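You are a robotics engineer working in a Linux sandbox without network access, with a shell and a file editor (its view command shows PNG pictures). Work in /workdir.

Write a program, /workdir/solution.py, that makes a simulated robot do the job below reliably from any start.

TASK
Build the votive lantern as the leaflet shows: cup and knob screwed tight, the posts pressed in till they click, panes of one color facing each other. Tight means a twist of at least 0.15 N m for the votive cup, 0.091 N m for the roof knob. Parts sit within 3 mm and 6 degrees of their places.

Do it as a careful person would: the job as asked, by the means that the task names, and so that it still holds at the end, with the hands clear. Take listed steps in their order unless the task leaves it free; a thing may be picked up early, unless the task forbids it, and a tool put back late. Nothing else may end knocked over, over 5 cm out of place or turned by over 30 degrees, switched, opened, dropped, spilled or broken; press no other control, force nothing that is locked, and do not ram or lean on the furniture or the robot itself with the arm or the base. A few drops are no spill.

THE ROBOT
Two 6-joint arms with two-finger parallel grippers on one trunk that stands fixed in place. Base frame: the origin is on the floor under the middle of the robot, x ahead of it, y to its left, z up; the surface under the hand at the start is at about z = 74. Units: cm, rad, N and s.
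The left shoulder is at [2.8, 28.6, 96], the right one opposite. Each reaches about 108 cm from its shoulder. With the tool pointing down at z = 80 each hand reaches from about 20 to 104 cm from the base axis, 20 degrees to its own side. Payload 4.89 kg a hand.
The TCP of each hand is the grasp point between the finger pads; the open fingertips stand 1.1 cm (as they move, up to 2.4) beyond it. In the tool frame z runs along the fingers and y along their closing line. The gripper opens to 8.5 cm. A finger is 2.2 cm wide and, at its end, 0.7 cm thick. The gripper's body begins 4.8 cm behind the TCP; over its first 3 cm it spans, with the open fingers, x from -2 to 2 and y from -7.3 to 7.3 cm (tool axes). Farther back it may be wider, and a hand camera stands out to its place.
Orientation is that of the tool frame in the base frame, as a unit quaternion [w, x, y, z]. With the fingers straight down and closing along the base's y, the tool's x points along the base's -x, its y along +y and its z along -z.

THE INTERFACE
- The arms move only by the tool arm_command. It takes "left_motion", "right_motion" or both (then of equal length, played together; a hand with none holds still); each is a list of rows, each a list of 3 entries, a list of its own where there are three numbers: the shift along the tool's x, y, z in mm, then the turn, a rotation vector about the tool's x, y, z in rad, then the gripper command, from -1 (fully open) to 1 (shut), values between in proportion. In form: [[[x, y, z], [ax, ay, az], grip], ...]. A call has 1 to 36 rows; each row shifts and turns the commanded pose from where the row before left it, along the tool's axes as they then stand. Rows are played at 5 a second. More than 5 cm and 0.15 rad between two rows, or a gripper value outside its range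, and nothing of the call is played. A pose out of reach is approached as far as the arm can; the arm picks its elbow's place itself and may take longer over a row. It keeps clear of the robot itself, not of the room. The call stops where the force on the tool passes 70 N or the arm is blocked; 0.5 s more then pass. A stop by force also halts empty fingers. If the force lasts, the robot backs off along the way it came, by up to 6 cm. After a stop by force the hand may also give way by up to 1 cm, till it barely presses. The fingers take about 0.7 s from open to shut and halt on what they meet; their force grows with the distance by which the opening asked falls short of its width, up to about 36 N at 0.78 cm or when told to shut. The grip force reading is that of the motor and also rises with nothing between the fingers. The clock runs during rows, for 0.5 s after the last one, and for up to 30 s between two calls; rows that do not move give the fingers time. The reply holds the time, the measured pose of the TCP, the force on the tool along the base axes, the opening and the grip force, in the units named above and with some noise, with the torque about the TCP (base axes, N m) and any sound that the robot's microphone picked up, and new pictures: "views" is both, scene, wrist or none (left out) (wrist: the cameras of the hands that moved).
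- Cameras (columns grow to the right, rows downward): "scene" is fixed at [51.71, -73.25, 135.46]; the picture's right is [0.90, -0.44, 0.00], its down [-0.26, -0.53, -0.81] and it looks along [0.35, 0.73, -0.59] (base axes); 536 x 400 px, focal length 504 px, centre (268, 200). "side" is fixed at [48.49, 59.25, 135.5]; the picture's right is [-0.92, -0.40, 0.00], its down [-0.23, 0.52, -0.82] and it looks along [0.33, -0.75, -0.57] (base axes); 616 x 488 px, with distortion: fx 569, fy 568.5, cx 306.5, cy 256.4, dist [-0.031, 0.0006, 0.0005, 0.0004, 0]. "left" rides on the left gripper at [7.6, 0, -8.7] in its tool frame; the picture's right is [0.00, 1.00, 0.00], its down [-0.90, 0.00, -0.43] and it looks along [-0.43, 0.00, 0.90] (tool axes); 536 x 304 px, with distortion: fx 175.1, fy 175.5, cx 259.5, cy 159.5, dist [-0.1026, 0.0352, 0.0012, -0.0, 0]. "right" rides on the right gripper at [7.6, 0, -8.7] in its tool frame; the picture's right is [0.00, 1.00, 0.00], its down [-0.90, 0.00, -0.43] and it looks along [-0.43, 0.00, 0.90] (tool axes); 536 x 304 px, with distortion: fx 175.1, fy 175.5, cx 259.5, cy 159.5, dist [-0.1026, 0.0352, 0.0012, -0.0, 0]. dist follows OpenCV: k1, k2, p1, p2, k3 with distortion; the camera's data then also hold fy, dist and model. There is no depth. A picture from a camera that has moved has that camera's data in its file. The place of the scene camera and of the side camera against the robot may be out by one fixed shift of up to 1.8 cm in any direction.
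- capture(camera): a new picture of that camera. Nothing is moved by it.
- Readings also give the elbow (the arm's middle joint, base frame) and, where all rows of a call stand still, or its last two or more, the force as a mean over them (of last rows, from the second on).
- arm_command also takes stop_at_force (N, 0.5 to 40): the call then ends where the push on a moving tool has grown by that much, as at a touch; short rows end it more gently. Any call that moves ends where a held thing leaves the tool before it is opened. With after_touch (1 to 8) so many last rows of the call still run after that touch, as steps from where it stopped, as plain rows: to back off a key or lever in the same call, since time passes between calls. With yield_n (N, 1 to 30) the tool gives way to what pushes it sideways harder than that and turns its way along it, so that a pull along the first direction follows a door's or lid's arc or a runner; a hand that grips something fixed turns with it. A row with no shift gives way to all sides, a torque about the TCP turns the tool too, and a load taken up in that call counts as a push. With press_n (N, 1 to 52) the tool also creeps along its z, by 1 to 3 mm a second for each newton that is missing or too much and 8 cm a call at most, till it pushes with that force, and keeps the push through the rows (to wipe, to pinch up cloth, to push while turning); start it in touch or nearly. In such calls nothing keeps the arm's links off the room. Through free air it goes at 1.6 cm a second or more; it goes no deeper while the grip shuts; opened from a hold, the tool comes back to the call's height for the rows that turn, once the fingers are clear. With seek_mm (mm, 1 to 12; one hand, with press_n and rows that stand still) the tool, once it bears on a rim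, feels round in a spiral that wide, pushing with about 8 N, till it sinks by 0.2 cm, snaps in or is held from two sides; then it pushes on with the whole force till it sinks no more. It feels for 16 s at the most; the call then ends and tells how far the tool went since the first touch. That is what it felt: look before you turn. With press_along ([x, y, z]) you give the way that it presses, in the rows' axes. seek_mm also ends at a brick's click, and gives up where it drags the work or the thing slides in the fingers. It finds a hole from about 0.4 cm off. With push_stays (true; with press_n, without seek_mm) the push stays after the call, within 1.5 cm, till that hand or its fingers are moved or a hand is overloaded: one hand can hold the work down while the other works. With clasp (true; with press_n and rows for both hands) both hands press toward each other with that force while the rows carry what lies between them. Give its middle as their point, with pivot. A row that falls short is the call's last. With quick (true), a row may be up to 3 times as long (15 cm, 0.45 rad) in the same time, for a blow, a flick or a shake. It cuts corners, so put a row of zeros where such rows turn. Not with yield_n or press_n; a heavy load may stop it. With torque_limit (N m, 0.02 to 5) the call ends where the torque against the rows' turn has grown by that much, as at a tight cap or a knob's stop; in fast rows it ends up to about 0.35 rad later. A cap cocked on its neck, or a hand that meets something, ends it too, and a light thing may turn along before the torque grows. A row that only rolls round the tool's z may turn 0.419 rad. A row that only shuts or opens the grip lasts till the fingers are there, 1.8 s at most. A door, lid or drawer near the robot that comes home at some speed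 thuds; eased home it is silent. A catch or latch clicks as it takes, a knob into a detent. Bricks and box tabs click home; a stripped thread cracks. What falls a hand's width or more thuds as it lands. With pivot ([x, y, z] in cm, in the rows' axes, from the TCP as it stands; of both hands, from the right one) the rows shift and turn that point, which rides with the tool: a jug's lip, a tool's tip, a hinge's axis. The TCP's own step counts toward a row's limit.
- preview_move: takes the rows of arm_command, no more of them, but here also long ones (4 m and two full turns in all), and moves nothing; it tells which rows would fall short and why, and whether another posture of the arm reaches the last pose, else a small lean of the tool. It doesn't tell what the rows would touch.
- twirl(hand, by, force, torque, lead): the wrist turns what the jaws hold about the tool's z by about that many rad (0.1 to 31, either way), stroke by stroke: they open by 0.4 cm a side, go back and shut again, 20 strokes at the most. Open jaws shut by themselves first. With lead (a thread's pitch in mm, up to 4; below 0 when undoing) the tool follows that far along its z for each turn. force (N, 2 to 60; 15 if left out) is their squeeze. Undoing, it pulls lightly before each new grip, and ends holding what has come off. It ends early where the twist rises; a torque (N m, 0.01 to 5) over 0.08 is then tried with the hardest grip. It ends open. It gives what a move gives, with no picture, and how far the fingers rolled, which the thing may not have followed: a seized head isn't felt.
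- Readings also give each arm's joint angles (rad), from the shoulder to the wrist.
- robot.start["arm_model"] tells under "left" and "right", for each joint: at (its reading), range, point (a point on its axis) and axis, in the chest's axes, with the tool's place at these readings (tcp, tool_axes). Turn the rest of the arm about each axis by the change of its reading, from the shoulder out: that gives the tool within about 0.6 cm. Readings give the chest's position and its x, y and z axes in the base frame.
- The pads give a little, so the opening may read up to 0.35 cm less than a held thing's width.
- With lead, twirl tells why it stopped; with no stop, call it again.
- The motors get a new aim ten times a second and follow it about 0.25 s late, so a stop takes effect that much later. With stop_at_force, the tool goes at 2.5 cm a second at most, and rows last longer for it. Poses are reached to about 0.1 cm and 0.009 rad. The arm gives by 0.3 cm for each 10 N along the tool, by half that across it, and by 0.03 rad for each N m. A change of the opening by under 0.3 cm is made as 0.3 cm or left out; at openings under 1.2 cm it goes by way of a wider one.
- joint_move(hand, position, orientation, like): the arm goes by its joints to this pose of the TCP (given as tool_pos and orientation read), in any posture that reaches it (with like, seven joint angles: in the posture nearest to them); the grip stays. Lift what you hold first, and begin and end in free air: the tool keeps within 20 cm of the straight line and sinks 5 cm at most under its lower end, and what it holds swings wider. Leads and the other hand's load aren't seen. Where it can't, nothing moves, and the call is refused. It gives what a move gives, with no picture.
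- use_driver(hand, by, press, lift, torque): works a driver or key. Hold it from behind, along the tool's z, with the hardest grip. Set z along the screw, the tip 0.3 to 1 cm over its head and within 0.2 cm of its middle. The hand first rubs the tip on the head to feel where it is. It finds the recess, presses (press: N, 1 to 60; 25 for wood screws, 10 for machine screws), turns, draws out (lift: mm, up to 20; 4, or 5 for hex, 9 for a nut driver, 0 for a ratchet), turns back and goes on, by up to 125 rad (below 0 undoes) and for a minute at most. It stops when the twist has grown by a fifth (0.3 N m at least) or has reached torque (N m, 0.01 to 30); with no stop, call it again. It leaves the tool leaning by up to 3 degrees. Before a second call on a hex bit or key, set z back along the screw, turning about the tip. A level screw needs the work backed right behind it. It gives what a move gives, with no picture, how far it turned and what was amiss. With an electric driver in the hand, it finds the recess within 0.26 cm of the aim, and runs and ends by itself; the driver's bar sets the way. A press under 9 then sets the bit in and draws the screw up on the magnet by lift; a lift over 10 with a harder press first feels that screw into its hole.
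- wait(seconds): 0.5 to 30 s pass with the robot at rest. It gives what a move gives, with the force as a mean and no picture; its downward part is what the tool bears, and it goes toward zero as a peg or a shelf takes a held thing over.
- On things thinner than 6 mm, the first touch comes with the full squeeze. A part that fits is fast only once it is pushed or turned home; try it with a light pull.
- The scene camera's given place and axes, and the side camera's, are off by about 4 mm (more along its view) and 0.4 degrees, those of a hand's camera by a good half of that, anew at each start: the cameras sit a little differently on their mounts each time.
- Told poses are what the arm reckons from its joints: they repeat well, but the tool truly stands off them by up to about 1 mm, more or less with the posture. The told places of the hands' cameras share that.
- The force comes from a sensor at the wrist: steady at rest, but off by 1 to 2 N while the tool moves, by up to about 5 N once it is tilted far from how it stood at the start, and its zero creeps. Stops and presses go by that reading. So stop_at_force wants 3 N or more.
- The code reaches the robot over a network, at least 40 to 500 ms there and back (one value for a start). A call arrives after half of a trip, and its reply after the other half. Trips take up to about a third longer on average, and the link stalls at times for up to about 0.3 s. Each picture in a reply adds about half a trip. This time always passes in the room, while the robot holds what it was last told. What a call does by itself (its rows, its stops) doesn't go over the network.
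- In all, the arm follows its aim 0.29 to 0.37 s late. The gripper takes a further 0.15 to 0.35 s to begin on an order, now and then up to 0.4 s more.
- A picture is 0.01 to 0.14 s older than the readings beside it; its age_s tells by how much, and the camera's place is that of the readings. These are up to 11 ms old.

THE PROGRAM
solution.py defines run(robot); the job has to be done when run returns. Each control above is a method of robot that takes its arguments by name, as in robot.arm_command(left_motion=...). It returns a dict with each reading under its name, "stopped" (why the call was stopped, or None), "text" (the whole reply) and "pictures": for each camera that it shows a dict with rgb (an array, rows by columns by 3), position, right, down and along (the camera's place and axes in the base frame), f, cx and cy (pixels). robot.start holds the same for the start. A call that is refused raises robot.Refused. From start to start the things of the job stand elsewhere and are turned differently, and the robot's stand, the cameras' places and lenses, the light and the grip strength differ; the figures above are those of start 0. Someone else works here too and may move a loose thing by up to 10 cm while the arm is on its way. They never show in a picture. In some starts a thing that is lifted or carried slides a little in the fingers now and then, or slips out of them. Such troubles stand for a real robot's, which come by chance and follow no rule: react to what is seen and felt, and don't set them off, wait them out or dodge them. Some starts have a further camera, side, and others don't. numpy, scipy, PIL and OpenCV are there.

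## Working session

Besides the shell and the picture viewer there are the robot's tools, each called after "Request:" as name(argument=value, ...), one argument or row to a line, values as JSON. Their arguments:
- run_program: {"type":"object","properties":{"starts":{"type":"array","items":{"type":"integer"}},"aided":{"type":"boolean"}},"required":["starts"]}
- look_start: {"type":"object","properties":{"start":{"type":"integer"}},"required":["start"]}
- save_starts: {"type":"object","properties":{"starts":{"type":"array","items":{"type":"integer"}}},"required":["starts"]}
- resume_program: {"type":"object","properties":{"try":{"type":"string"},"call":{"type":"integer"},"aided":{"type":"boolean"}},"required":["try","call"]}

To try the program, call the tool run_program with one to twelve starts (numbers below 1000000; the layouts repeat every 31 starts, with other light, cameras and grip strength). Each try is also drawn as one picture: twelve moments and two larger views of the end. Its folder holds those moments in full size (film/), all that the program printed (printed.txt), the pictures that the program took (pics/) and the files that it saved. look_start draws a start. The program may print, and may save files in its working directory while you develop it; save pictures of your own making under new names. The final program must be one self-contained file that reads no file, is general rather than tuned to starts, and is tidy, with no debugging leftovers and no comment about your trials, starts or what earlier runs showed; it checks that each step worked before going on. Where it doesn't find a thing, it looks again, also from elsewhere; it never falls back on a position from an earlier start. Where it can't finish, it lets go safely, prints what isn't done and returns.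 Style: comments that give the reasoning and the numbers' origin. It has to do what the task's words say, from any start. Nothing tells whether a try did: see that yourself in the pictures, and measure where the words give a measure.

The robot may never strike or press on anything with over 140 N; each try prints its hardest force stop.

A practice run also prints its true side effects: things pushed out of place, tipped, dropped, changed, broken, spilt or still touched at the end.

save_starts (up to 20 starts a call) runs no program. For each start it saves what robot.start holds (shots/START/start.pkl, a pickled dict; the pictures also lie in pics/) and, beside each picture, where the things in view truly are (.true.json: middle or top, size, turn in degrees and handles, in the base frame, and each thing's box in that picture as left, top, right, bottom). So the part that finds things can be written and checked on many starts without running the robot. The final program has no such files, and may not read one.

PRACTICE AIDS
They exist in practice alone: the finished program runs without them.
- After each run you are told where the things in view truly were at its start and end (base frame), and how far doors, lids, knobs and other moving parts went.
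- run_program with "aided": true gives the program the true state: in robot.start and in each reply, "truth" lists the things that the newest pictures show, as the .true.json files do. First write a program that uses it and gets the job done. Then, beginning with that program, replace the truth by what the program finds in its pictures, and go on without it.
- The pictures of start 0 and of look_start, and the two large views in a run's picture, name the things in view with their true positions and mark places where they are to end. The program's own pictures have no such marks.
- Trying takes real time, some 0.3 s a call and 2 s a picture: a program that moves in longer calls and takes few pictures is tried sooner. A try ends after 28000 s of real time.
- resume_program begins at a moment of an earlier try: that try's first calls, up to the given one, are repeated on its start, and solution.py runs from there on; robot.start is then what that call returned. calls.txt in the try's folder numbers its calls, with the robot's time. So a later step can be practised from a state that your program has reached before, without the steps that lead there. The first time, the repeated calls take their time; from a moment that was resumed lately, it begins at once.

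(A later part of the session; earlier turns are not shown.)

```bash
cd /workdir; cat dev/src/60_scene.py
```

```text
# ------------------------------------------------------------ the workplace

# In how many ways a thing looks the same when turned about its z; 0 for round ones.
WAYS = {BASE: 4, CUP: 0, CANDLE: 0, POST: 4, ORANGE_PANE: 2, GREEN_PANE: 2, FRAME: 4, ROOF: 4,
        KNOB: 0, POST_HOLDER: 2, PANE_RACK: 1}
STANDS = (BASE, POST_HOLDER, PANE_RACK)   # these are never lifted, so they stay upright
PANES = (ORANGE_PANE, GREEN_PANE)
WIDE_PARTS = (FRAME, ROOF)
# How far a long part can slide down between the pads before it is lost.
SLACK = {POST: 4.5, ORANGE_PANE: 2.5, GREEN_PANE: 2.5}
# Places for pictures of the whole top, from over the tallest parts: x, y on the own side, lean.
OVERVIEW = [(62, 30, 0), (82, 30, 0), (80, 6, 0.2), (60, 5, 0)]
SECOND_OVERVIEW = [(50, 20, 0), (72, 44, 0), (82, 18, 0.4), (70, -8, 0)]
OVERVIEW_HEIGHT = 101.0


def upright(shape):
    """The stances of a shape on its foot, 7.5 degrees apart."""
    ways = WAYS[shape]
    return [pose(UP * TABLE, yaw=k * math.pi / 24) for k in range(48 // ways if ways else 1)]


def lying(shape, heading):
    """The stance of a shape on its side, its upper end pointing along a heading."""
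    return pose(UP * (TABLE + shape.high[1]), turn(UP * (heading + QUARTER)) @ turn([QUARTER, 0, 0]))


def flipped(shape, at):
    """A pose turned end for end about the shape's middle."""
    return at @ pose(shape.middle, turn([math.pi, 0, 0])) @ pose(-shape.middle)


def patch_round(point, half):
    return np.array([point[:2] - half, point[:2] + half])


class Workplace:
    """The two arms and the things on the top: moving among them, and finding them."""

    def __init__(self, robot):
        self.robot = robot
        self.arms = [Arm(robot, name) for name in SIDE]
        self.base = Thing("base", BASE)
        self.holder, self.rack = Thing("post holder", POST_HOLDER), Thing("pane rack", PANE_RACK)
        self.posts = [Thing("post", POST, pose([x, 0, SLOT_FLOOR])) for x in POST_ROW]
        kinds = [("orange pane", ORANGE_PANE), ("green pane", GREEN_PANE)] * 2
        self.panes = [Thing(*kind, pose([0, y, SLOT_FLOOR])) for kind, y in zip(kinds, PANE_ROW)]
        for post, pane in zip(self.posts, self.panes):
            post.ride_on(self.holder)
            pane.ride_on(self.rack)
        self.cup, self.candle = Thing("cup", CUP), Thing("candle", CANDLE)
        self.frame, self.roof = Thing("frame", FRAME), Thing("roof", ROOF)
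        self.knob, self.leaflet = Thing("knob", KNOB), Thing("leaflet", LEAFLET)
        self.known = []     # the things that have been found
        self.busy = None    # the arm that is not parked

    # ---- moving about

    def other(self, arm):
        return self.arms[1 - self.arms.index(arm)]

    @staticmethod
    def parking(arm):
        return pose([42, 50 * arm.side, 104], tool_axes(0))

    def space(self, arm, ignored=None):
        """The room that an arm has once the other one is parked."""
        things = [thing for thing in self.known if thing not in (arm.held, ignored)]
        return Space(arm.side, things, self.parking(self.other(arm)))

    @staticmethod
    def loads(arm):
        """The held part as it sits in the hand, and as it would after a slide."""
        if not arm.held:
            return []
        shape = arm.held.shape
        return [(shape, arm.in_hand @ pose(-UP * slide)) for slide in {0, SLACK.get(shape, 0)}]

    def travel(self, arm, goal):
        """Takes a hand to a pose; the other hand first gets out of the way."""
        if self.busy not in (arm, None):
            self.park(self.busy)
        self.busy = arm
        arm.follow(self.space(arm).route(arm.aim, goal, arm.opening, self.loads(arm)))

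    def park(self, arm):
        self.travel(arm, self.parking(arm))
        self.busy = None

    def view_from(self, arm, at, sought=()):
        self.travel(arm, within_reach(arm.side, at))
        return arm.look([thing for thing in self.known if thing not in sought])

    def overview(self, places, sought=()):
        """Pictures of the whole top, by the hand that holds a part or else by both."""
        arms = [arm for arm in self.arms if arm.held] or sorted(
            self.arms, key=lambda arm: arm is not self.busy)
        views = []
        for arm in arms:
            if not arm.held:
                arm.fingers(WIDE_OPEN)
            for x, y, lean in places:
                at = pose([x, y * arm.side, OVERVIEW_HEIGHT], tool_axes(0, lean))
                views.append(self.view_from(arm, at, sought))
        return views

    def views_round(self, point, height, sought=(), arm=None):
        """Three pictures of a place from different sides, from that height or the lowest free one."""
        arm = arm or min(self.arms, key=lambda arm: np.linalg.norm(point - shoulder(arm.side))
                         - 8 * (arm is self.busy) - 99 * bool(arm.held))
        if not arm.held:
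            arm.fingers(WIDE_OPEN)
        space, views = self.space(arm), []
        for yaw in heading_to(arm.side, point) + np.array([-1.5, 0, 1.5]):
            at = within_reach(arm.side, pose([*point[:2], height], tool_axes(yaw)))
            while space.clearance(at, arm.opening, self.loads(arm)) < 2 and at[2, 3] < 112:
                at = within_reach(arm.side, shifted(at, UP * 2))
            views.append(self.view_from(arm, at, sought))
        return views

    # ---- finding things

    def survey(self):
        """Finds everything, and learns how each camera sits on its hand."""
        self.busy = self.arms[1]
        self.park(self.arms[1])
        loose = [self.base, self.rack, self.holder, self.roof, self.frame,
                 self.candle, self.cup, self.knob]
        views = []
        for places in (OVERVIEW, SECOND_OVERVIEW):
            views += self.overview(places)
            sweep = Sweep(views, WORK_AREA)
            missing = [thing.name for thing in loose
                       if thing not in self.known and not self.find(thing, sweep)]
            self.find_leaflet(views)
            if not missing:
                break
        else:
            raise Trouble("not found: " + ", ".join(missing))
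        for arm in self.arms[::-1]:
            self.calibrate(arm)

    def overlaps(self, thing):
        """Whether a thing is believed to be inside another one."""
        inner = carry(thing.at, 0.7 * thing.shape.corners + 0.3 * thing.shape.middle)
        return any(other.shape.distance(carry(inverse(other.at), inner)).min() < -0.25
                   for other in self.known if other not in thing.group())

    def find(self, thing, sweep):
        """Looks for an upright thing in a sweep; tells whether it was found, and then places it."""
        before, best, best_merit = thing.at, None, 0.12
        for score, at in sweep.guesses(thing, upright(thing.shape)):
            thing.move(at)
            if score > 0.15 and not self.overlaps(thing):
                share, tried = fit(thing, sweep.views, self.known,
                                   (1, 1, 0, 0, 0, 0.1 * bool(WAYS[thing.shape])))
                if share > 0.3 and tried >= 15 and score * share > best_merit:
                    best, best_merit = thing.at, score * share
        thing.move(before if best is None else best)
        if best is not None and thing not in self.known:
            self.known += thing.group()
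        return best is not None

    def find_leaflet(self, views):
        """The leaflet is only in the way; its foot is sought facing the robot, behind the parts."""
        sweep = Sweep(views, WORK_AREA + [[26, 0], [4, 0]])
        stances = [pose(UP * TABLE, yaw=yaw) for yaw in np.arange(-2.7, -0.4, 0.087)]
        fits = []
        for _, at in sweep.guesses(Thing("foot", LEAFLET_FOOT), stances, most=6):
            self.leaflet.move(at)
            share, _ = fit(self.leaflet, views, self.known, (5, 2, 0, 0, 0, 0.1), reaches=(4, 4, 2, 1))
            fits.append((share, self.leaflet.at))
        share, self.leaflet.at = max(fits, key=lambda pair: pair[0])
        if share > 0.3 and self.leaflet not in self.known:
            self.known.append(self.leaflet)

    def calibrate(self, arm):
        """An offset of the camera turns with the wrist and the base does not, which tells them apart."""
        for _ in range(3):
            views = self.views_round(self.base.middle(), TABLE + 17.5, arm=arm)
            # The task puts the mount's error at about 2 mm and 0.2 degrees.
            fit(self.base, views, self.known, (1, 1, 0, 0, 0, 0.1), reaches=(1, 0.5, 0.3, 0.2, 0.15),
                mount=(0.2, 0.2, 0.15, 0.004, 0.004, 0.004))
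            if all(self.seen(self.base, view) for view in views):
                return
            arm.camera.mount = np.eye(4)
            self.find_again(self.base)
        raise Trouble(f"the {arm.name} camera could not be calibrated on the base")

    def seen(self, thing, view):
        """Whether a view shows a thing where it is believed; None if it can't tell."""
        offsets = np.concatenate([outline(part, view, self.known, 0.3)[2] for part in thing.group()])
        return None if len(offsets) < 15 else bool(np.mean(~np.isnan(offsets)) > 0.4)

    def refit(self, thing, view, play=0.4):
        """Corrects a thing's place from one view; tells how much outline confirmed it."""
        before = thing.at
        turning = 0.1 * play * (WAYS[thing.shape] > 0 or lean_of(before) > 0.2)
        share, tried = fit_closely(thing, view, self.known, (play, play, 0, 0, 0, turning), 0.8)
        if share > 0.35 and tried >= 15:
            return share * tried
        thing.move(before)
        return 0

    def find_again(self, thing, likely=()):
        """Looks for a thing that is not where it was: round that place, then all over the top."""
        print(f"Looking for the {thing.name}.")
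        sought, reach, before = thing.group(), thing.shape.radius, thing.middle()
        for places in (None, OVERVIEW, SECOND_OVERVIEW):
            if places:
                sweep = Sweep(self.overview(places, sought), WORK_AREA)
            else:
                # A thing is moved by 10 cm at most, and mostly falls no farther off.
                sweep = Sweep(self.views_round(before, OVERVIEW_HEIGHT, sought),
                              patch_round(before, 13 + reach))
            if thing.shape in STANDS:
                if self.find(thing, sweep):
                    return
                continue
            for score, at in sweep.tumbled(thing.shape):
                if score > 0.08:
                    point = carry(at, thing.shape.middle)
                    believed, thing.at = thing.at, at   # the hand is to keep clear of it there
                    views = self.views_round(point, point[2] + 6 + reach, sought)
                    thing.at = believed
                    if self.find_fallen(thing, Sweep(views, patch_round(point, 4 + reach)), likely):
                        return
        raise Trouble(f"the {thing.name} was not found")

    def propped(self, part):
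        """Whether a part touches another thing, on which it could lie or lean."""
        skin = carry(part.at, part.shape.skin)
        return any(other.shape.distance(carry(inverse(other.at), skin)).min() < 0.5
                   for other in self.known if other not in (part, self.leaflet))

    def find_fallen(self, part, sweep, likely):
        """Makes out how a part lies in a small sweep; tells whether it did, and then places it.

        The rough pose is tried as it is, and beside the ways in which such a part comes to
        rest. Those count for more, and the likely poses, such as its seats, for most.
        """
        shape, before = part.shape, part.at
        rough = sweep.tumbled(shape, most=1)[0][1]
        middle = carry(rough, shape.middle)
        stances = [pose(UP * TABLE, yaw=math.atan2(rough[1, 0], rough[0, 0]))]
        if not WAYS[shape]:
            stances.append(flipped(shape, stances[0]))
        if shape not in WIDE_PARTS:
            heading = math.atan2(rough[1, 2], rough[0, 2])
            count = 2 if shape in SLACK else 12
            stances += [lying(shape, heading + 2 * math.pi * k / count) for k in range(count)]
        seated, free = (0.1, 0.1, 0, 0, 0, 0.01), (0.5, 0.5, 0.5, 0.15, 0.15, 0.15)
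        trials = [(at, seated, 1.4) for at in likely]
        trials += [(rough, free, 1.0), (flipped(shape, rough), free, 1.0)]
        for stance in stances:
            shift = middle - carry(stance, shape.middle)
            trials.append((shifted(stance, shift * [1, 1, 0]), (0.5, 0.5, 0, 0, 0, 0.15), 1.25))
            if shift[2] > 0.8:
                trials.append((shifted(stance, shift), (0.5, 0.5, 0.5, 0, 0, 0.15), 1.15))
        best, best_merit = None, 10
        for at, play, weight in trials:
            part.at = at
            share, tried = fit(part, sweep.views, self.known, play)
            merit = weight * tried * (1.5 * share - 0.5)   # found edges less half of the missed
            if play is seated:
                sound = apart(at, part.at) < 0.4
            else:
                sound = not self.overlaps(part) and (play[2] == 0 or self.propped(part))
            if merit > best_merit and sound:
                best, best_merit = part.at, merit
        part.at = before if best is None else best
        if best is None:
            return False
        # Panes and frame look the same end for end: the upper end is the higher or nearer one.
        if shape in (*PANES, FRAME) and best[:3, 2] @ [-1, 0, 3] < 0:
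            part.at = flipped(shape, best)
        part.ride_on(None)
        return True
```

```bash
cd /workdir; cat dev/src/70_handle.py
```

```text
# ------------------------------------------------------ picking and placing

# A way to pinch a part: the point between the pads and the closing lines (both in the
# part's frame), how far under that point the fingertips reach, the width between the
# pads, the opening asked, how far short of its seat the part must be let go, and a cost.
Hold = collections.namedtuple("Hold", "centre closings sink width asked short cost", defaults=(0, 0, 0))
ANY_WAY = np.array([[math.cos(k * math.pi / 12), math.sin(k * math.pi / 12), 0] for k in range(24)])
ALONG_X, ALONG_Y, SQUARELY = ANY_WAY[::12], ANY_WAY[6::12], ANY_WAY[::6]
PANE_HOLDS = [Hold((0, 0, 8.5), ALONG_Y, 1.5, 0.3),
              # By its edges, a pane is reached farther off, but the fingers meet the posts.
              Hold((0, 0, 9.0), ALONG_X, 0.8, 7.6, asked=7.3, short=2.8, cost=5)]
HOLDS = {
    CUP: [Hold((0, 0, 2.4), ANY_WAY, 1.4, 4.5)],
    CANDLE: [Hold((0, 0, 3.3), ANY_WAY, 1.1, 3.8, asked=3.45)],   # wax gets half the squeeze
    POST: [Hold((0, 0, 8.5), SQUARELY, 1.4, 1.6)],
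    ORANGE_PANE: PANE_HOLDS,
    GREEN_PANE: PANE_HOLDS,
    FRAME: [Hold(4.55 * way + 0.6 * UP, [way, -way], 0.4, 2.1) for way in SQUARELY],
    ROOF: [Hold((0, 0, 4.2), ANY_WAY, 0.75, 3.4)],
    KNOB: [Hold((0, 0, 1.4), ANY_WAY, 1.15, 2.55)]}
LEANS = (0, 0.15, -0.15, 0.3, -0.3, 0.45, -0.45, 0.6, -0.6, 0.75, -0.75, 0.9, -0.9)

# hover is the height over the grasp at which the fingers are clear of the part.
Grasp = collections.namedtuple("Grasp", "arm hold in_hand hover seat")


class Seat:
    """A place for a part: a pose on a carrier, or on the table if that is None.

    entry is the height over it of the face on which the part lands if it misses, and
    rest the height at which it lies before it is screwed or pressed home. rim tells
    that a part that is off the middle catches with its outer edge.
    """

    def __init__(self, shape, carrier, local, entry=1.0, rest=0.0, rim=False):
        self.shape, self.carrier, self.local = shape, carrier, local
        self.entry, self.rest, self.rim = entry, rest, rim
        self.over = entry + SLACK.get(shape, 0) + 1.5   # here even a part that slid hangs free
        self.tolerance = min(0.5, 0.6 * (entry - rest))

    @property
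    def at(self):
        return self.carrier.at @ self.local if self.carrier else self.local

    def poses(self):
        """All the poses in which a part is at home there."""
        ways = WAYS[self.shape] or len(ANY_WAY)
        return [self.at @ pose(yaw=2 * math.pi * k / ways) for k in range(ways)]

    def nearest(self, part):
        """The pose at home that is most like the part's present one."""
        yaw, ways = yaw_of(inverse(self.at) @ part.at), WAYS[self.shape]
        return self.at @ pose(yaw=yaw - wrap(yaw, 2 * math.pi / ways) if ways else yaw)

    def resting(self, part):
        """The part's pose when it has just been set down here."""
        return shifted(self.nearest(part), UP * self.rest)

    def holds(self, part):
        """Whether a part is believed to lie here."""
        error = inverse(self.resting(part)) @ part.at
        return np.linalg.norm(error[:3, 3]) < 0.45 and np.linalg.norm(rotvec(error)) < 0.12

    def take(self, part):
        part.at = self.resting(part)
        part.ride_on(self.carrier)


class Handler(Workplace):
    """Moves one part at a time to its seat, and makes good what goes wrong on the way."""

    # ---- choosing a grasp

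    def choose_grasp(self, part, seat):
        """The hand and hold that reach both a part and a seat most easily, or None."""
        heights = carry(part.at, part.shape.corners)[:, 2]
        options = []
        for arm, hold, lean in itertools.product(self.arms, HOLDS[part.shape], LEANS):
            point = carry(part.at, hold.centre)
            point[2] = max(point[2] - hold.sink, heights.min() + min(0.2, np.ptp(heights) / 8))
            hover = heights.max() - point[2] + 2.5
            for closing in hold.closings @ part.at[:3, :3].T:
                if abs(closing[2]) > 0.45:
                    continue
                tool = pinch(point, closing, lean, hold.width)
                lift = max(hover, 3.5 + SLACK.get(part.shape, 0))
                cost = strain(arm.side, [tool, shifted(tool, UP * lift)])
                if cost < math.inf:
                    cost += hold.cost + 0.3 * (arm is not self.busy) + 10 * abs(closing[2])
                    cost += 0.02 * max(-arm.side * point[1], 0)   # reaching across the other arm
                    options.append((cost, Grasp(arm, hold, inverse(tool) @ part.at, hover, seat), tool))
        spaces = {arm: self.space(arm, part) for arm in self.arms}
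        own = Space(1, [part], self.parking(self.arms[1]))
        best, least = None, math.inf
        for cost, grasp, tool in sorted(options, key=lambda option: option[0]):
            if cost > least - 0.3:
                break
            cost += self.pick_cost(spaces[grasp.arm], own, tool, grasp)
            if cost < least:
                cost += self.choose_home(spaces[grasp.arm], grasp, grasp.in_hand, tool)[0]
            if cost < least:
                best, least = grasp, cost
        return best

    @staticmethod
    def pick_cost(space, own, tool, grasp):
        """The cost of a tool pose at a part, by the room on the way down to it."""
        opening = min(grasp.hold.width + 2.0, WIDE_OPEN)
        way = [shifted(tool, UP * height) for height in np.linspace(0, grasp.hover, 4)]
        gap = min([space.clearance(at, opening, floor=0.6) for at in way]
                  + [space.clearance(shifted(way[-1], UP * k), WIDE_OPEN) - 0.5 for k in (0, 4, 8)])
        if gap < 0.25 or min(own.gap(hand_shape(opening), at) for at in way) < 0.1:
            return math.inf
        return 2 * max(1.2 - gap, 0)

    @staticmethod
    def choose_home(space, grasp, in_hand, start):
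        """The cheapest of a seat's poses for a part held in this way, as (cost, pose)."""
        options = []
        for home in grasp.seat.poses():
            goal = home @ inverse(in_hand)
            cost = strain(space.side, [shifted(goal, UP * k) for k in (grasp.hold.short, grasp.seat.over)])
            options.append((cost + 0.1 * np.linalg.norm(rotvec(inverse(start) @ goal)), goal, home))
        best, opening = (math.inf, None), min(grasp.hold.width + 1.2, WIDE_OPEN)
        for cost, goal, home in sorted(options, key=lambda option: option[0]):
            if cost >= best[0]:
                break
            # The fingers need room to open there.
            gap = min(space.clearance(shifted(goal, UP * (grasp.hold.short + k)), opening, floor=0.3)
                      for k in (0, 1.5, 3))
            cost += math.inf if gap < 0.08 else 2 * max(0.8 - gap, 0)
            if cost < best[0]:
                best = (cost, home)
        return best

    def spare_seat(self, part):
        """A free place near the robot, where a part that lies awkwardly is easy to take again."""
        points = self.space(self.arms[0], part).points[:, :2]
        spots = np.array(list(itertools.product(range(56, 72, 3), range(-39, 40, 3))), float)
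        merit = (np.minimum(cdist(spots, points).min(axis=1), 14)
                 - 0.05 * np.linalg.norm(spots - part.middle()[:2], axis=1))
        stands = part.shape in WIDE_PARTS or (part.shape not in SLACK and lean_of(part.at) < 0.5)
        stance = pose(UP * TABLE) if stands else lying(part.shape, math.pi)
        shift = spots[merit.argmax()] - carry(stance, part.shape.middle)[:2]
        return Seat(part.shape, None, shifted(stance, [*shift, 0]))

    # ---- picking

    def approach(self, part, seat):
        """Brings a hand over a part and makes sure of its place; gives the grasp."""
        for _ in range(6):
            grasp = self.choose_grasp(part, seat) or self.choose_grasp(part, self.spare_seat(part))
            if grasp is None:
                self.find_again(part)
                raise Trouble(f"no hand could take the {part.name} as it seemed to lie")
            planned, whole = part.at, part.carrier or part
            grasp.arm.fingers(WIDE_OPEN)
            view = self.view_from(grasp.arm, shifted(planned @ inverse(grasp.in_hand), UP * grasp.hover))
            if not self.refit(whole, view):
                self.find_again(whole)
            elif not self.refit(part, view, play=0.15):
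                self.find_again(part, [part.at])
            elif apart(planned, part.at) < 1.0:
                return grasp
        raise Trouble(f"the {part.name} could not be made out from close by")

    def pick(self, part, grasp):
        """Takes a part in the fingers and lifts it clear."""
        arm, hold = grasp.arm, grasp.hold
        tool = part.at @ inverse(grasp.in_hand)
        arm.fingers(min(hold.width + 2.0, WIDE_OPEN))
        arm.go(shifted(tool, UP * grasp.hover))
        flat = carry(part.at, part.shape.corners)[:, 2].max() < TABLE + 0.6
        touched = arm.feel(shifted(tool, -UP * 0.8 * flat), force=5)
        if touched and apart(arm.tool, tool) > 0.6:
            raise Trouble(f"the fingers met something over the {part.name}")
        if touched:
            # The tips grow longer as they shut, and are to end just at the top.
            arm.go(shifted(arm.aim, UP * 0.5 * (fingertip(hold.width) - fingertip(arm.opening))))
        arm.fingers(hold.asked)
        if not hold.asked + 0.12 < arm.read("opening") or abs(arm.opening - hold.width) > 0.45:
            raise Trouble(f"the fingers closed to {arm.opening} cm on the {part.name}")
        arm.held, arm.in_hand = part, grasp.in_hand
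        part.ride_on(None)
        arm.rise(3.5 + SLACK.get(part.shape, 0))

    # ---- placing

    def measure_held(self, arm, view, loose):
        """Corrects the pose of the held part, which can slide down between the pads.

        The camera sees a long part nearly end on, so its slide is left to touch, and a
        small shift of the others is put down to the picture's errors. With loose, a
        slide to the side and a swing are allowed for as well, and any shift counts.
        """
        part, before = arm.held, arm.held.at
        if part.shape in SLACK and not loose:
            return
        closing = arm.tool[:3, 1]
        level = unit(np.cross(closing, UP))
        play = (0.3 if loose else 0.05, 0.04, 0.15 if part.shape in SLACK else 1.0,
                0.004, 0.03 if loose else 0.004,
                0.05 if part.shape is ROOF else 0.004)   # its round boss can turn between the pads
        share, tried = fit_closely(part, view, self.known, play, 1.5,
                                   axes=np.array([level, closing, np.cross(level, closing)]).T)
        if share > 0.3 and tried >= 10 and (loose or apart(before, part.at) > 0.35):
            arm.in_hand = inverse(arm.tool) @ part.at
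        part.at = arm.tool @ arm.in_hand

    def line_up(self, grasp, loose):
        """Brings the held part over its seat by sight; gives the tool's pose at the seat."""
        arm, part, seat = grasp.arm, grasp.arm.held, grasp.seat
        stand = self.base if seat.carrier is self.roof else seat.carrier
        wide = part.shape in WIDE_PARTS
        for attempt in range(6):
            _, home = self.choose_home(self.space(arm), grasp, arm.in_hand, arm.aim)
            if home is None:
                raise Trouble(f"the {part.name} can't be brought to its place as it is held")
            hover = shifted(home @ inverse(arm.in_hand), UP * seat.over)
            if stand and wide and attempt == 0:
                self.sight_past(arm, hover)
                continue
            view = self.view_from(arm, hover)
            self.measure_held(arm, view, loose or wide)
            if stand and not wide and not self.refit(stand, view):
                self.find_again(stand)
                continue
            if seat.carrier is self.roof:
                self.refit(self.roof, view, play=0.15)
            goal = seat.nearest(part) @ inverse(arm.in_hand)
            error = inverse(arm.tool) @ shifted(goal, UP * seat.over)
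            if np.linalg.norm(error[:3, 3]) < 0.3 and np.linalg.norm(rotvec(error)) < 0.025:
                return goal
        raise Trouble(f"the {part.name} could not be lined up with its place")

    def sight_past(self, arm, hover):
        """A wide part hides the lantern under it, so that is looked at from beside."""
        for aside in ([-9, 0, 0], [0, 13, 0], [0, -13, 0]):
            at = shifted(hover, (hover[:3, :3] @ aside) * [1, 1, 0] + UP * 2)
            if (strain(arm.side, [at]) < math.inf
                    and self.space(arm).clearance(at, arm.opening, self.loads(arm)) > 1):
                view = self.view_from(arm, at)
                self.measure_held(arm, view, True)
                if self.refit(self.base, view) > 40:
                    return
        self.find_again(self.base)

    def lower(self, grasp, goal):
        """Lowers the held part by touch; gives how high over its seat it came to rest.

        Where it catches, it gives way to the push from the side, and moves off
        the rim that it bears on, which the torque at the wrist locates.
        """
        arm, part, seat, short = grasp.arm, grasp.arm.held, grasp.seat, grasp.hold.short
        arm.go(shifted(goal, UP * seat.over))
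        zero = arm.wrench()
        for _ in range(7):
            arm.feel(shifted(goal, UP * (short or -0.8)), force=7)
            height = arm.tool[2, 3] - goal[2, 3] - (short or seat.rest)
            if height < seat.tolerance:
                break
            arm.play([shifted(arm.aim, -UP * 0.3)])
            force, torque = arm.wrench() - zero
            torque = 100 * torque - np.cross((part.at - arm.tool)[:3, 3], force)
            contact = np.cross(UP, torque) / max(force[2], 4)
            aside = np.clip(0.03 * force, -0.12, 0.12) * [1, 1, 0]
            if seat.rim and np.linalg.norm(contact) > 0.8:
                aside -= 0.06 * unit(contact)
            goal = shifted(goal, aside)
            arm.go(shifted(goal, UP * (arm.tool[2, 3] - goal[2, 3] + 0.3)))
            if np.linalg.norm(aside) < 0.03 and force[2] > 3:
                break
        return height

    def gauge(self, grasp, height):
        """A long part stopped high: tells whether it has merely slid, and is in its seat.

        Else it stands on the face round the seat. That gives its length under the
        fingers, and a picture then gives the place of its foot.
        """
        arm, part, seat = grasp.arm, grasp.arm.held, grasp.seat
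        slide = height + (grasp.hold.short or seat.rest) - seat.entry
        if slide < -0.5:
            return height < SLACK[part.shape] or seat.entry < 2
        arm.in_hand = inverse(arm.tool) @ shifted(part.at, -UP * slide)
        self.measure_held(arm, arm.look(self.known), True)
        return seat.entry < 2 and np.linalg.norm((part.at - seat.at)[:2, 3]) < 0.15

    def push(self, arm, force):
        """Presses down in small steps till a click or a force, then eases off."""
        clicks, start = arm.clicks, arm.aim
        for _ in range(12):
            # The arm gives about 5 mm for 10 N, so a step adds some 6 N.
            arm.play([shifted(arm.aim, -UP * 0.3)] * 2)
            if arm.clicks > clicks or arm.read("contact_force")[2] > force:
                break
        arm.play(line(arm.aim, shifted(start, UP * (arm.tool[2, 3] - start[2, 3] + 0.1)), 0.5))

    def place(self, grasp):
        """Brings the held part into the grasp's seat and lets go."""
        arm, part, seat = grasp.arm, grasp.arm.held, grasp.seat
        asides = ((0, 0), (0, 0), (0.15, 0), (-0.15, 0), (0, 0.12), (0, -0.12))
        for attempt, aside in enumerate(asides):
            goal = self.line_up(grasp, loose=attempt > 0)
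            goal = shifted(goal, (goal[:3, :3] @ [*aside, 0]) * [1, 1, 0])
            clicks = arm.clicks
            height = self.lower(grasp, goal)
            if part.shape is POST and seat.carrier is self.base:
                self.push(arm, 20)
            if (height < seat.tolerance or arm.clicks > clicks
                    or part.shape in SLACK and self.gauge(grasp, height)):
                break
            print(f"The {part.name} stopped {height:.1f} cm over its seat; trying again.")
            arm.rise(goal[2, 3] + seat.over - arm.aim[2, 3])
        else:
            raise Trouble(f"the {part.name} does not go into its place")
        arm.held = None
        arm.fingers(min(grasp.hold.width + 1.2, WIDE_OPEN))
        seat.take(part)
        arm.rise(grasp.hover + 1)

    # ---- the whole move

    def persist(self, tries, failure, attempt, *arguments):
        """Repeats an attempt till it tells of success; after a mishap the hand draws back."""
        for _ in range(tries):
            try:
                if attempt(*arguments):
                    return
            except Trouble as trouble:
                print(f"Trouble: {trouble}.")
                self.busy.fingers(min(self.busy.opening + 1.2, WIDE_OPEN))
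                self.busy.rise(min(5, 112 - self.busy.aim[2, 3]))
        raise Trouble(failure)

    def install(self, part, seat):
        self.persist(8, f"the {part.name} could not be put in its place", self.transfer, part, seat)

    def transfer(self, part, seat):
        """Moves a part toward its seat and sees where it ends; tells whether it is there."""
        grasp = self.approach(part, seat)
        arm = grasp.arm
        origin = Seat(part.shape, part.carrier, entry=1.7 if part.carrier else 1.0,
                      local=inverse(part.carrier.at) @ part.at if part.carrier else part.at)
        try:
            self.pick(part, grasp)
            self.place(grasp)
            arm.fingers(WIDE_OPEN)
            lost = self.seen(part, arm.look(self.known)) is False
        except Trouble as trouble:
            print(f"Trouble: {trouble}.")
            self.let_go(grasp._replace(seat=origin), part)
            lost = True
        if lost:
            self.find_again(part, [origin.resting(part), seat.resting(part)])
        for place in (origin, seat):
            if place.carrier and place.holds(part):
                place.take(part)
        return seat.holds(part)

    def let_go(self, grasp, part):
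        """Frees the hand after a mishap; a part that it still holds goes to the grasp's seat."""
        arm = grasp.arm
        try:
            if arm.held:
                arm.rise(2)
                self.place(grasp)
                return
        except Trouble:
            if arm.held:
                arm.held = None
                arm.feel(shifted(arm.aim, -UP * 25))
        arm.fingers(min(grasp.hold.width + 1.2, WIDE_OPEN))
        arm.rise(grasp.hover + 1)
        if not part.carrier:
            # Till it is seen, it is taken to have come straight down.
            part.at = shifted(part.at, UP * (TABLE - carry(part.at, part.shape.corners)[:, 2].min()))
```

```bash
cd /workdir; cat dev/src/80_job.py; cat dev/rec.py; cat tmp/cases.py tmp/col.py tmp/ev.py
```

```text
# ----------------------------------------------------------------- the job

class Job(Handler):
    """The leaflet's steps. Heights of seats are over the foot of what carries them."""

    def reach_lantern(self, point, width, closings, leans):
        """The arm and pose that pinch a point on the lantern most easily."""
        options = []
        for arm, closing, lean in itertools.product(self.arms, closings, leans):
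            tool = pinch(point, closing, lean, width)
            cost = strain(arm.side, [tool, shifted(tool, UP * 5)]) + 0.3 * (arm is not self.busy)
            options.append((cost, arm, tool))
        spaces = {arm: self.space(arm) for arm in self.arms}
        for cost, arm, tool in sorted(options, key=lambda option: option[0]):
            if cost < math.inf and spaces[arm].clearance(shifted(tool, UP * 3), round(width + 1.2, 1)) > 0.2:
                return arm, tool
        raise Trouble("no hand reaches the lantern from above")

    def over_lantern(self, part, point, width, closings, leans):
        """Brings a hand over a point of a seated part by sight; gives it and the pose there."""
        for _ in range(4):
            arm, tool = self.reach_lantern(carry(part.at, point), width,
                                           closings @ part.at[:3, :3].T, leans)
            before = part.at
            arm.fingers(WIDE_OPEN)
            view = self.view_from(arm, shifted(tool, UP * 5))
            if not self.refit(self.base, view):
                self.find_again(self.base)
            elif apart(before, part.at) < 1:
                if part.carrier is self.roof:
                    self.refit(self.roof, view, play=0.15)
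                return arm, shifted(tool, carry(part.at, point) - carry(before, point))
        raise Trouble("the lantern could not be made out from close by")

    def press_post(self, post):
        """Presses a post on its shoulders; tells whether it clicked."""
        arm, tool = self.over_lantern(post, UP * SHOULDER, 0.9, SQUARELY, LEANS)
        clicks = arm.clicks
        arm.fingers(0.9)   # either side of the pin
        arm.go(shifted(tool, UP * 3))
        if arm.feel(shifted(tool, -UP * 0.6)):
            self.push(arm, 52)
        arm.fingers(2.0)   # the push can fold the tips in against the pin
        arm.rise(4)
        return arm.clicks > clicks

    def screw(self, part, seat, turns, torque):
        """Turns a part that lies on its thread; tells whether it came tight after about its turns.

        One that binds early is cocked, and one that runs on has missed the thread; either
        is undone and set on anew.
        """
        hold = HOLDS[part.shape][0]
        arm, tool = self.over_lantern(part, hold.centre - UP * hold.sink, hold.width, ANY_WAY, [0])
        arm.fingers(hold.width + 1.6)
        arm.go(shifted(tool, UP * 3))
        arm.feel(tool)
        start, turned, tight = arm.aim, 0, False

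        def unwind():
            """Turns the open hand back, at the height that the thread has brought the part to."""
            sunk = np.clip(0.1 * turned, 0, seat.rest)
            arm.follow(self.space(arm).join([arm.aim, shifted(start, -UP * sunk)]))

        for _ in range(8):
            turned += arm.twirl(15)
            unwind()
            if arm.met_twist and turned < turns / 2:
                break
            tight = arm.met_twist and self.tighten(arm, part, torque)
            if tight or turned > turns + 3:
                break
        if tight:
            part.at = seat.nearest(part)
        else:
            print(f"The {part.name} is not tight after {turned:.1f} turns; undoing it.")
            for _ in range(math.ceil(turns / 2)):
                turned -= arm.twirl(-15)
                if arm.opening < hold.width + 0.3:   # twirl ends holding what has come off
                    break
                unwind()
        arm.fingers(WIDE_OPEN)
        arm.rise(5)
        if not tight:
            self.install(part, seat)
        return tight

    @staticmethod
    def tighten(arm, part, torque):
        """Turns on in small steps; tells whether the wrist read a third more than the torque."""
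        zero, opening = arm.wrench(), arm.opening
        arm.fingers(0)
        # A push of some 8 N keeps the loose base from turning along.
        arm.play([shifted(arm.aim, -UP * 0.4)])
        for _ in range(30):
            twist = (arm.wrench() - zero)[1, 2]
            if twist > 1.33 * torque:
                print(f"The {part.name} is tight: {twist:.2f} N m.")
                break
            arm.play([arm.aim @ pose(yaw=0.05)])
        arm.play([shifted(arm.aim, UP * 0.4)])
        arm.fingers(opening)
        return twist > 1.33 * torque

    def fasten(self, part, seat, turns, torque):
        self.install(part, seat)
        self.persist(4, f"the {part.name} did not come tight", self.screw, part, seat, turns, torque)

    # ---- the steps

    def fit_cup(self):
        self.fasten(self.cup, Seat(CUP, self.base, pose(UP * 3.0), rest=0.3), turns=2.8, torque=0.15)

    def fit_candle(self):
        self.install(self.candle, Seat(CANDLE, self.base, pose(UP * 4.6), entry=1.8, rim=True))

    def fit_posts(self):
        """The far sockets come first, so that no post stands in the way of the next."""
        seats = [Seat(POST, self.base, pose([x, y, 1.8]), entry=1.2, rest=0.13) for x, y in CORNERS]
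        for post, seat in zip(sorted(self.posts, key=lambda post: post.at[0, 3]),
                              sorted(seats, key=lambda seat: -seat.at[0, 3])):
            clicks = sum(arm.clicks for arm in self.arms)
            self.install(post, seat)
            if sum(arm.clicks for arm in self.arms) == clicks:
                # The grip slips at about 24 N, which is too little for a stiff socket.
                self.persist(3, "a post did not click", self.press_post, post)
            post.at = seat.nearest(post)

    def fit_panes(self, shape, sides):
        panes = [pane for pane in self.panes if pane.shape is shape]
        for pane, side in zip(sorted(panes, key=lambda pane: pane.at[0, 3]), sides):
            place = pose(yaw=side * QUARTER) @ pose([0, PITCH, 3.0])
            self.install(pane, Seat(shape, self.base, place, entry=9.7, rim=True))

    def fit_frame(self):
        self.install(self.frame, Seat(FRAME, self.base, pose(UP * 12.7)))

    def fit_roof(self):
        self.install(self.roof, Seat(ROOF, self.base, pose(UP * 13.2), entry=0.7, rim=True))

    def fit_knob(self):
        self.fasten(self.knob, Seat(KNOB, self.roof, pose(UP * 4.8), rest=0.5), turns=5.8, torque=0.091)

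    def steps(self):
        return [("finding the parts", self.survey),
                ("the cup", self.fit_cup),
                ("the candle", self.fit_candle),
                ("the posts", self.fit_posts),
                ("the orange panes", lambda: self.fit_panes(ORANGE_PANE, (0, 2))),
                ("the green panes", lambda: self.fit_panes(GREEN_PANE, (1, 3))),
                ("the frame", self.fit_frame),
                ("the roof", self.fit_roof),
                ("the knob", self.fit_knob)]


def run(robot):
    job = Job(robot)
    left = job.steps()
    try:
        while left:
            left[0][1]()
            left.pop(0)
        print("The lantern is built.")
    except (Trouble, robot.Refused) as trouble:
        print(f"Stopped: {trouble}. Not done: {', '.join(name for name, _ in left)}.")
    try:
        if job.busy:
            job.park(job.busy)
    except (Trouble, robot.Refused) as trouble:
        print(f"A hand is not parked: {trouble}.")


# ======================= development recorder (not part of the solution) =======================
import pickle as _pk, time as _tm, traceback as _tb, builtins as _bi
_EV=[]; _TR={}; _LOGF=open('trace.txt','w'); _N=[0]; _T=[0]
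def _log(*a): _LOGF.write(f'[{_N[0]:3d} {_T[0]:5.0f}] '+' '.join(str(x) for x in a)+'\n'); _LOGF.flush()
def print(*a): _log('PRINT',*a); (_bi.print(f'[{_N[0]}]',*a) if str(a[0]).startswith(('Stopped','The lantern','CRASH','PLAN','A hand')) else None)
np.set_printoptions(precision=2,suppress=True,linewidth=200)
_NAME={'base':'lantern base','candle':'votive candle','orange pane':'orange glass pane','green pane':'green glass pane','frame':'lantern top frame','roof':'lantern roof','cup':'votive cup','post':'lantern post','knob':'roof knob','post holder':'lantern post holder','pane rack':'glass pane holder','leaflet':'lantern leaflet'}
_LAST=[[]]
class _Rob:
    def __init__(s,r): s._r=r; s.start=r.start; s.Refused=r.Refused
    def __getattr__(s,k):
        f=getattr(s._r,k)
        def g(**kw):
            r=f(**kw); _N[0]+=1; _T[0]=r.get('t',_T[0])
            if r.get('pictures'): _LAST[0]=r.get('truth',[])
            h=kw.get('hand') or ('left' if 'left_motion' in kw else 'right')
            ex=[l for l in r['text'].split('\n') if l and not l.startswith(('t:','left_','right_','chest','left joints','right joints','picture'))]
            if r['stopped'] and "row's line" in r['stopped']: ex=['touch']+[l for l in ex if "row's line" not in l]
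            if k!='capture' and (ex and not r.get('pictures') or r['stopped'] or k!='arm_command' or np.abs(r[h+'_contact_force']).max()>4): _log('   ',k[:5],h[0],r[h+'_tool_pos'],'F',r[h+'_contact_force'],'T',r[h+'_ft_torque'],'op',r[h+'_opening'],str(ex)[:330])
            return r
        return g
def _err(t):
    c=[x for x in _LAST[0] if x['name']==_NAME.get(t.name)]
    if not c: return 'no truth'
    m=t.middle(); x=min(c,key=lambda x:np.linalg.norm(np.array(x['centre'])-m)); w=WAYS.get(t.shape,1)
    return f"err {m-x['centre']} yaw {math.degrees(wrap(yaw_of(t.at)-math.radians(x['yaw']),2*math.pi/max(w,2))) if w else 0:.1f} tilt {math.degrees(lean_of(t.at)):.1f}/{x['tilt']}"
_fit=fit; _LF=[None]
def fit(*a,**k):
    r=_fit(*a,**k); _LF[0]=f'q {r[0]:.2f}/{r[1]}'; return r
def _wrap(cls,name,after=None,before=None):
    f=getattr(cls,name)
    def g(s,*a,**k):
        b=before(s,*a,**k) if before else None
        r=f(s,*a,**k)
        if after: after(s,r,b,*a,**k)
        return r
    setattr(cls,name,g)
def _looked(s,v,b,things):
    _EV.append(dict(n=_N[0],arm=s.name,picture=dict(s.reply['pictures'][s.name]),tool=s.tool,opening=s.opening,mount=s.camera.mount.copy(),truth=_LAST[0],held=s.held and s.held.name,things=[(t.name,t.at.copy()) for t in things]))
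    for x in _LAST[0]:
        k=x['name']; c=np.array(x['centre']); old=_TR.setdefault(k,[])
        if not any(np.linalg.norm(c-o)<0.6 for o in old):
            if len(old)>=(4 if k=='lantern post' else 2 if 'glass pane' in k and 'holder' not in k else 1) and not (s.held and _NAME[s.held.name]==k): _log('  TRUTH new place',k,x['centre'],x['yaw'],x['tilt'])
            old.append(c)
_wrap(Arm,'look',_looked)
_wrap(Workplace,'refit',lambda s,r,b,t,*a,**k:_log('  refit',t.name,_LF[0],'moved',(t.at-b)[:2,3],_err(t)),lambda s,t,*a,**k:t.at.copy())
_wrap(Workplace,'find',lambda s,r,b,t,*a,**k:_log('  find',t.name,r,t.middle(),_err(t) if len(s.known)>15 else ''))
def _mh(s,r,b,arm,*a,**k):
    if not arm.held: return
    d=inverse(b)@arm.in_hand; _log('  held',arm.held.name,_LF[0],'shift',arm.in_hand[:3,3]-b[:3,3],'rot',np.degrees(b[:3,:3]@rotvec(d)),_err(arm.held))
_wrap(Handler,'measure_held',_mh,lambda s,arm,*a,**k:arm.in_hand.copy())
_wrap(Workplace,'calibrate',lambda s,r,b,arm:_log('CAL',arm.name,_LF[0],arm.camera.mount[:3,3],np.degrees(rotvec(arm.camera.mount)),_err(s.base)))
def _cg(s,g,b,part,*a,**k):
    if g is None: return _log('GRASP none',part.name,f'cpu {_tm.process_time()-b:.1f}')
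    t=part.at@inverse(g.in_hand); sp,ro,_=posture(g.arm.side,t)
    _log('GRASP',part.name,g.arm.name,part.middle(),f'w {g.hold.width} lean {math.pi-lean_of(t):.2f} spare {sp:.1f} roll {ro:.1f} cpu {_tm.process_time()-b:.1f}')
_wrap(Handler,'choose_grasp',_cg,lambda *a,**k:_tm.process_time())
_wrap(Workplace,'find_fallen',lambda s,r,b,t,*a,**k:_log('  fallen',t.name,r,t.middle(),'axis',t.at[:3,2],_err(t),f'cpu {_tm.process_time()-b:.1f}'),lambda *a,**k:_tm.process_time())
_wrap(Sweep,'tumbled',lambda s,r,b,sh,*a,**k:_log('  tumbled',[(round(float(q),2),carry(at,sh.middle),at[:3,2]) for q,at in r]))
def _sn(s,r,b,t,v):
    o=np.concatenate([outline(p,v,s.known,0.3)[2] for p in t.group()])
    if t is not s.base: _log('  seen',t.name,r,f'{np.mean(~np.isnan(o)) if len(o) else 0:.2f}/{len(o)}',_err(t))
_wrap(Workplace,'seen',_sn)
_DROPS={}; _MOVES={}; _BIND=[]; _RNG=[None]
def _plan(robot):
    if 'DROPS' not in globals(): return
    import zlib
    g=_RNG[0]=np.random.default_rng(zlib.crc32(str(robot.start['left_tool_pos']+robot.start['right_tool_pos']).encode())+DROPS.get('seed',0))
    for k,p in DROPS.items():
        if k in('seed','early') or g.random()>p: continue
        if k.startswith('move '): _MOVES[k[5:]]=int(g.integers(*{'base':(0,14),'post holder':(0,4),'pane rack':(0,4)}.get(k[5:],(0,1))))
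        elif k.startswith('bind '): _BIND.append(k[5:])
        else: _DROPS[k]=[g.uniform(1.5,8) if g.random()<DROPS.get('early',0.5) else g.uniform(8,40),int(g.integers(0,{'post':4,'orange pane':2,'green pane':2}.get(k,1)))]
    print('PLAN',{k:(round(v[0],2),v[1]) for k,v in _DROPS.items()},_MOVES,_BIND)
_follow=Arm.follow; _PICKS=collections.Counter()
def _fl(s,poses):
    if s.held and s.held.name in _DROPS and _PICKS[s.held.name]>_DROPS[s.held.name][1]:
        d=_DROPS[s.held.name]; run=np.cumsum([apart(a,b) for a,b in zip([s.aim]+poses,poses)])
        if run[-1]>d[0]:
            del _DROPS[s.held.name]; part=s.held; k=int(np.searchsorted(run,d[0])); _follow(s,poses[:k]) if k>0 else None
            s.held=None; a=s.asked; s.asked=min(s.opening+0.9,8.5); s.play(poses[k:k+2]); s.play([s.aim]*2); s.fingers(a)
            print('INJECTED DROP',part.name,part.middle()); s.held=part; s.play([s.aim])
        d[0]-=run[-1]
    _follow(s,poses)
Arm.follow=_fl
def _fake(t):
    if t is not None and t.name in _MOVES:
        _MOVES[t.name]-=1
        if _MOVES[t.name]<0:
            del _MOVES[t.name]; g=_RNG[0]; a=g.uniform(0,6.28); d=g.uniform(3,9)*np.array([math.cos(a),math.sin(a),0])
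            t.move(shifted(t.at@pose(yaw=g.uniform(-.3,.3)),d)); print('INJECTED MOVE',t.name,d)
_wrap(Handler,'pick',None,lambda s,part,g:_PICKS.update([part.name]))
_wrap(Handler,'approach',None,lambda s,part,seat:_fake(part.carrier or part))
_wrap(Handler,'place',None,lambda s,g:_fake(g.seat.carrier))
_tw=Arm.twirl
def _tw2(s,angle):
    n='cup' if s.opening>5 else 'knob'
    if n in _BIND and angle>0:
        _BIND.remove(n); r=_tw(s,7.0); s.met_twist=True; print('INJECTED BIND',n); return r
    return _tw(s,angle)
Arm.twirl=_tw2
_run=run
def run(robot):
    try: _plan(robot); _run(_Rob(robot))
    except Exception: print('CRASH',_tb.format_exc()[-700:])
    finally:
        _log('cpu',_tm.process_time())
        for e in _EV: e['picture']['rgb']=cv2.imencode('.png',e['picture']['rgb'])[1]
        _pk.dump(_EV,open('looks.pkl','wb'))
import sys,os; sys.path.insert(0,'dev'); from data import *
def cases(S):
    out=[]
    for f in sorted(glob.glob('runs/02[0-9]_*/cases.pkl')):
        run=f.split('/')[1]; E=looks(S,run)
        for c in pickle.load(open(f,'rb')):
            if c['truth'] and c['truth']['centre'][2]>70:
                x=c['truth']; ts=[t for t in E[c['ns'][-1]]['truth'] if t['name']==x['name'] and np.linalg.norm(np.array(t['centre'])-x['centre'])<1]
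                out.append(dict(run=run,name=c['name'],far=[E[n] for n in c['ns'][:3]],near=[E[n] for n in c['ns'][3:]],truth=ts[0] if ts else x,likely=c['likely'],before=c['before']))
    N={'candle':'votive candle','orange pane':'orange glass pane','green pane':'green glass pane','cup':'votive cup','post':'lantern post','knob':'roof knob'}
    for run,name,far,near,p in [('019_start19','post',188,200,(75.8,12.3,74.8)),('019_start20','post',191,197,(81.1,26.1,76.1)),('019_start10','orange pane',263,269,(80.5,-11.8,76.2)),('019_start19','cup',48,54,(76.9,18.4,76.2)),('019_start22','knob',458,464,(92.6,-22,75.3)),('019_start18','candle',94,106,(64.9,-1,81.6)),('019_start19','cup',76,82,(62,3,78.7)),('019_start24','orange pane',273,279,(72.1,-29.2,80.2)),('019_start24','green pane',418,424,(65.5,-5,84.7)),('019_start24','green pane',496,502,(56.3,30.3,74.1)),('018_start10','cup',36,42,(69.9,-2.5,75.7)),('018_start2','green pane',265,271,(97.3,-24.6,79.3)),('019_start24','post',153,159,None)]:
        E=looks(S,run); get=lambda n:[E[k] for k in sorted(E) if k>=n][:3]
        ts=[t for t in get(near)[-1]['truth'] if t['name']==N[name]]
        x=min(ts,key=lambda t:np.linalg.norm(np.array(t['centre'])-p)) if p else max(ts,key=lambda t:t['tilt'])
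        b=[at for n,at in get(far)[0]['things'] if n==name]
        out.append(dict(run=run,name=name,far=get(far),near=get(near),truth=x,likely=[],before=S.pose(np.array(x['centre'])+[3,2,0])))
    return out
import sys; sys.path.insert(0,'tmp'); from cases import *
S=lib(); np.set_printoptions(precision=2,suppress=True,linewidth=200)
for c in sorted(cases(S),key=lambda c:c['name']):
    if c['truth']['tilt']<20 or c['name'] not in('post','orange pane','green pane'): continue
    o=[]
    for e in c['near']:
        v,T=replay(S,e); p=v.project(np.array([c['truth']['centre']]))[0].round().astype(int); r=4 if c['name']=='post' else 8
        w=v.rgb[p[1]-r:p[1]+r+1,p[0]-r:p[0]+r+1].reshape(-1,3); L=np.log(np.median(w,0)+8); col=shapes(S)[c['name']].colour
        o.append(f"{np.array([L[0]-np.log(158),L[0]-L[1],L[1]-L[2]])} {S.likeness(col,w).mean():.1f}")
    print(c['name'],c['run'][2:3],c['run'][9:],c['truth']['tilt'],' | '.join(o))
import sys,re,os; sys.path.insert(0,'dev'); from data import *
import collections
S=lib(); np.set_printoptions(precision=2,suppress=True,linewidth=200)
NAME={'base':'lantern base','candle':'votive candle','orange pane':'orange glass pane','green pane':'green glass pane','frame':'lantern top frame','roof':'lantern roof','cup':'votive cup','post':'lantern post','knob':'roof knob','post holder':'lantern post holder','pane rack':'glass pane holder'}
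R=collections.defaultdict(list); rng=np.random.default_rng(0)
noise=float(os.environ.get('NOISE',0))
class W(S.Handler):
    def __init__(s,T): s.known=T
def tr(e,t):
    c=[x for x in e['truth'] if x['name']==NAME[t.name]]
    return min(c,key=lambda x:np.linalg.norm(np.array(x['centre'])-t.middle())) if c else None
for run in [r for a in sys.argv[1:] for r in sorted(os.path.basename(p) for p in glob.glob('runs/'+a+'*'))]:
    if not os.path.exists(f'runs/{run}/looks.pkl'): continue
    E=looks(S,run); done=set()
    for l in open(f'runs/{run}/trace.txt'):
        m=re.match(r'\[\s*(\d+)\s+\d+\]\s+(refit|held) ([a-z ]+) q',l)
        if not m: continue
        n,kind,name=int(m[1]),m[2],m[3]
        if (n,kind,name) in done or n not in E or name in('post','orange pane','green pane'): continue
        if run=='017_start10' and n>340: continue
        done.add((n,kind,name)); e=E[n]; v,T=replay(S,e); w=W(T)
        t=[x for x in T if x.name==name][0]; held=heldof(e,T) if e['held'] else None
        for o in T:
            if o is not t and o is not held and t.shape in S.STANDS and o.shape not in S.STANDS and o.name!='leaflet':
                loc=S.carry(np.linalg.inv(t.at),o.middle())
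                if (loc[:2]>t.shape.low[:2]).all() and (loc[:2]<t.shape.high[:2]).all(): o.ride_on(t)
        x=tr(e,t)
        if x is None or np.linalg.norm(t.middle()-x['centre'])>1: continue
        if kind=='refit':
            t.move(S.shifted(t.at,[*rng.normal(size=2)*noise,0])); q=w.refit(t,v,**({'play':.15} if name=='roof' and t.at[2,3]>80 else {})); key=name+('+'+e['held'].split()[-1] if held else '')+(' seated' if name=='roof' and t.at[2,3]>80 else '')
        else:
            class A: pass
            a=A(); a.held=t; a.tool=e['tool']; a.in_hand=np.linalg.inv(a.tool)@t.at
            if run=='017_start10' and name=='frame' and n not in(318,320): continue
            t.at=S.shifted(t.at,[0,0,rng.normal()*noise]); w.measure_held(a,v,True); key='held '+name; q=1
        cl=e['tool'][:3,1]; lv=S.unit(np.cross(cl,S.UP)); d=t.middle()-x['centre']
        R[key].append((d@lv,d@cl,d[2],q,run[1:3]+'s'+run[9:]+':'+str(n)))
for k in sorted(R):
    a=np.array([r[:4] for r in R[k]],float); h=np.hypot(a[:,0],a[:,1]); o=np.argsort(-h)[:2]
    print(f'{k:16s} n{len(a):3d} mean {a[:,:3].mean(0)} sd {a[:,:3].std(0)} fail {(a[:,3]==0).sum()} worst',[(R[k][i][4],round(h[i],2)) for i in o])
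```

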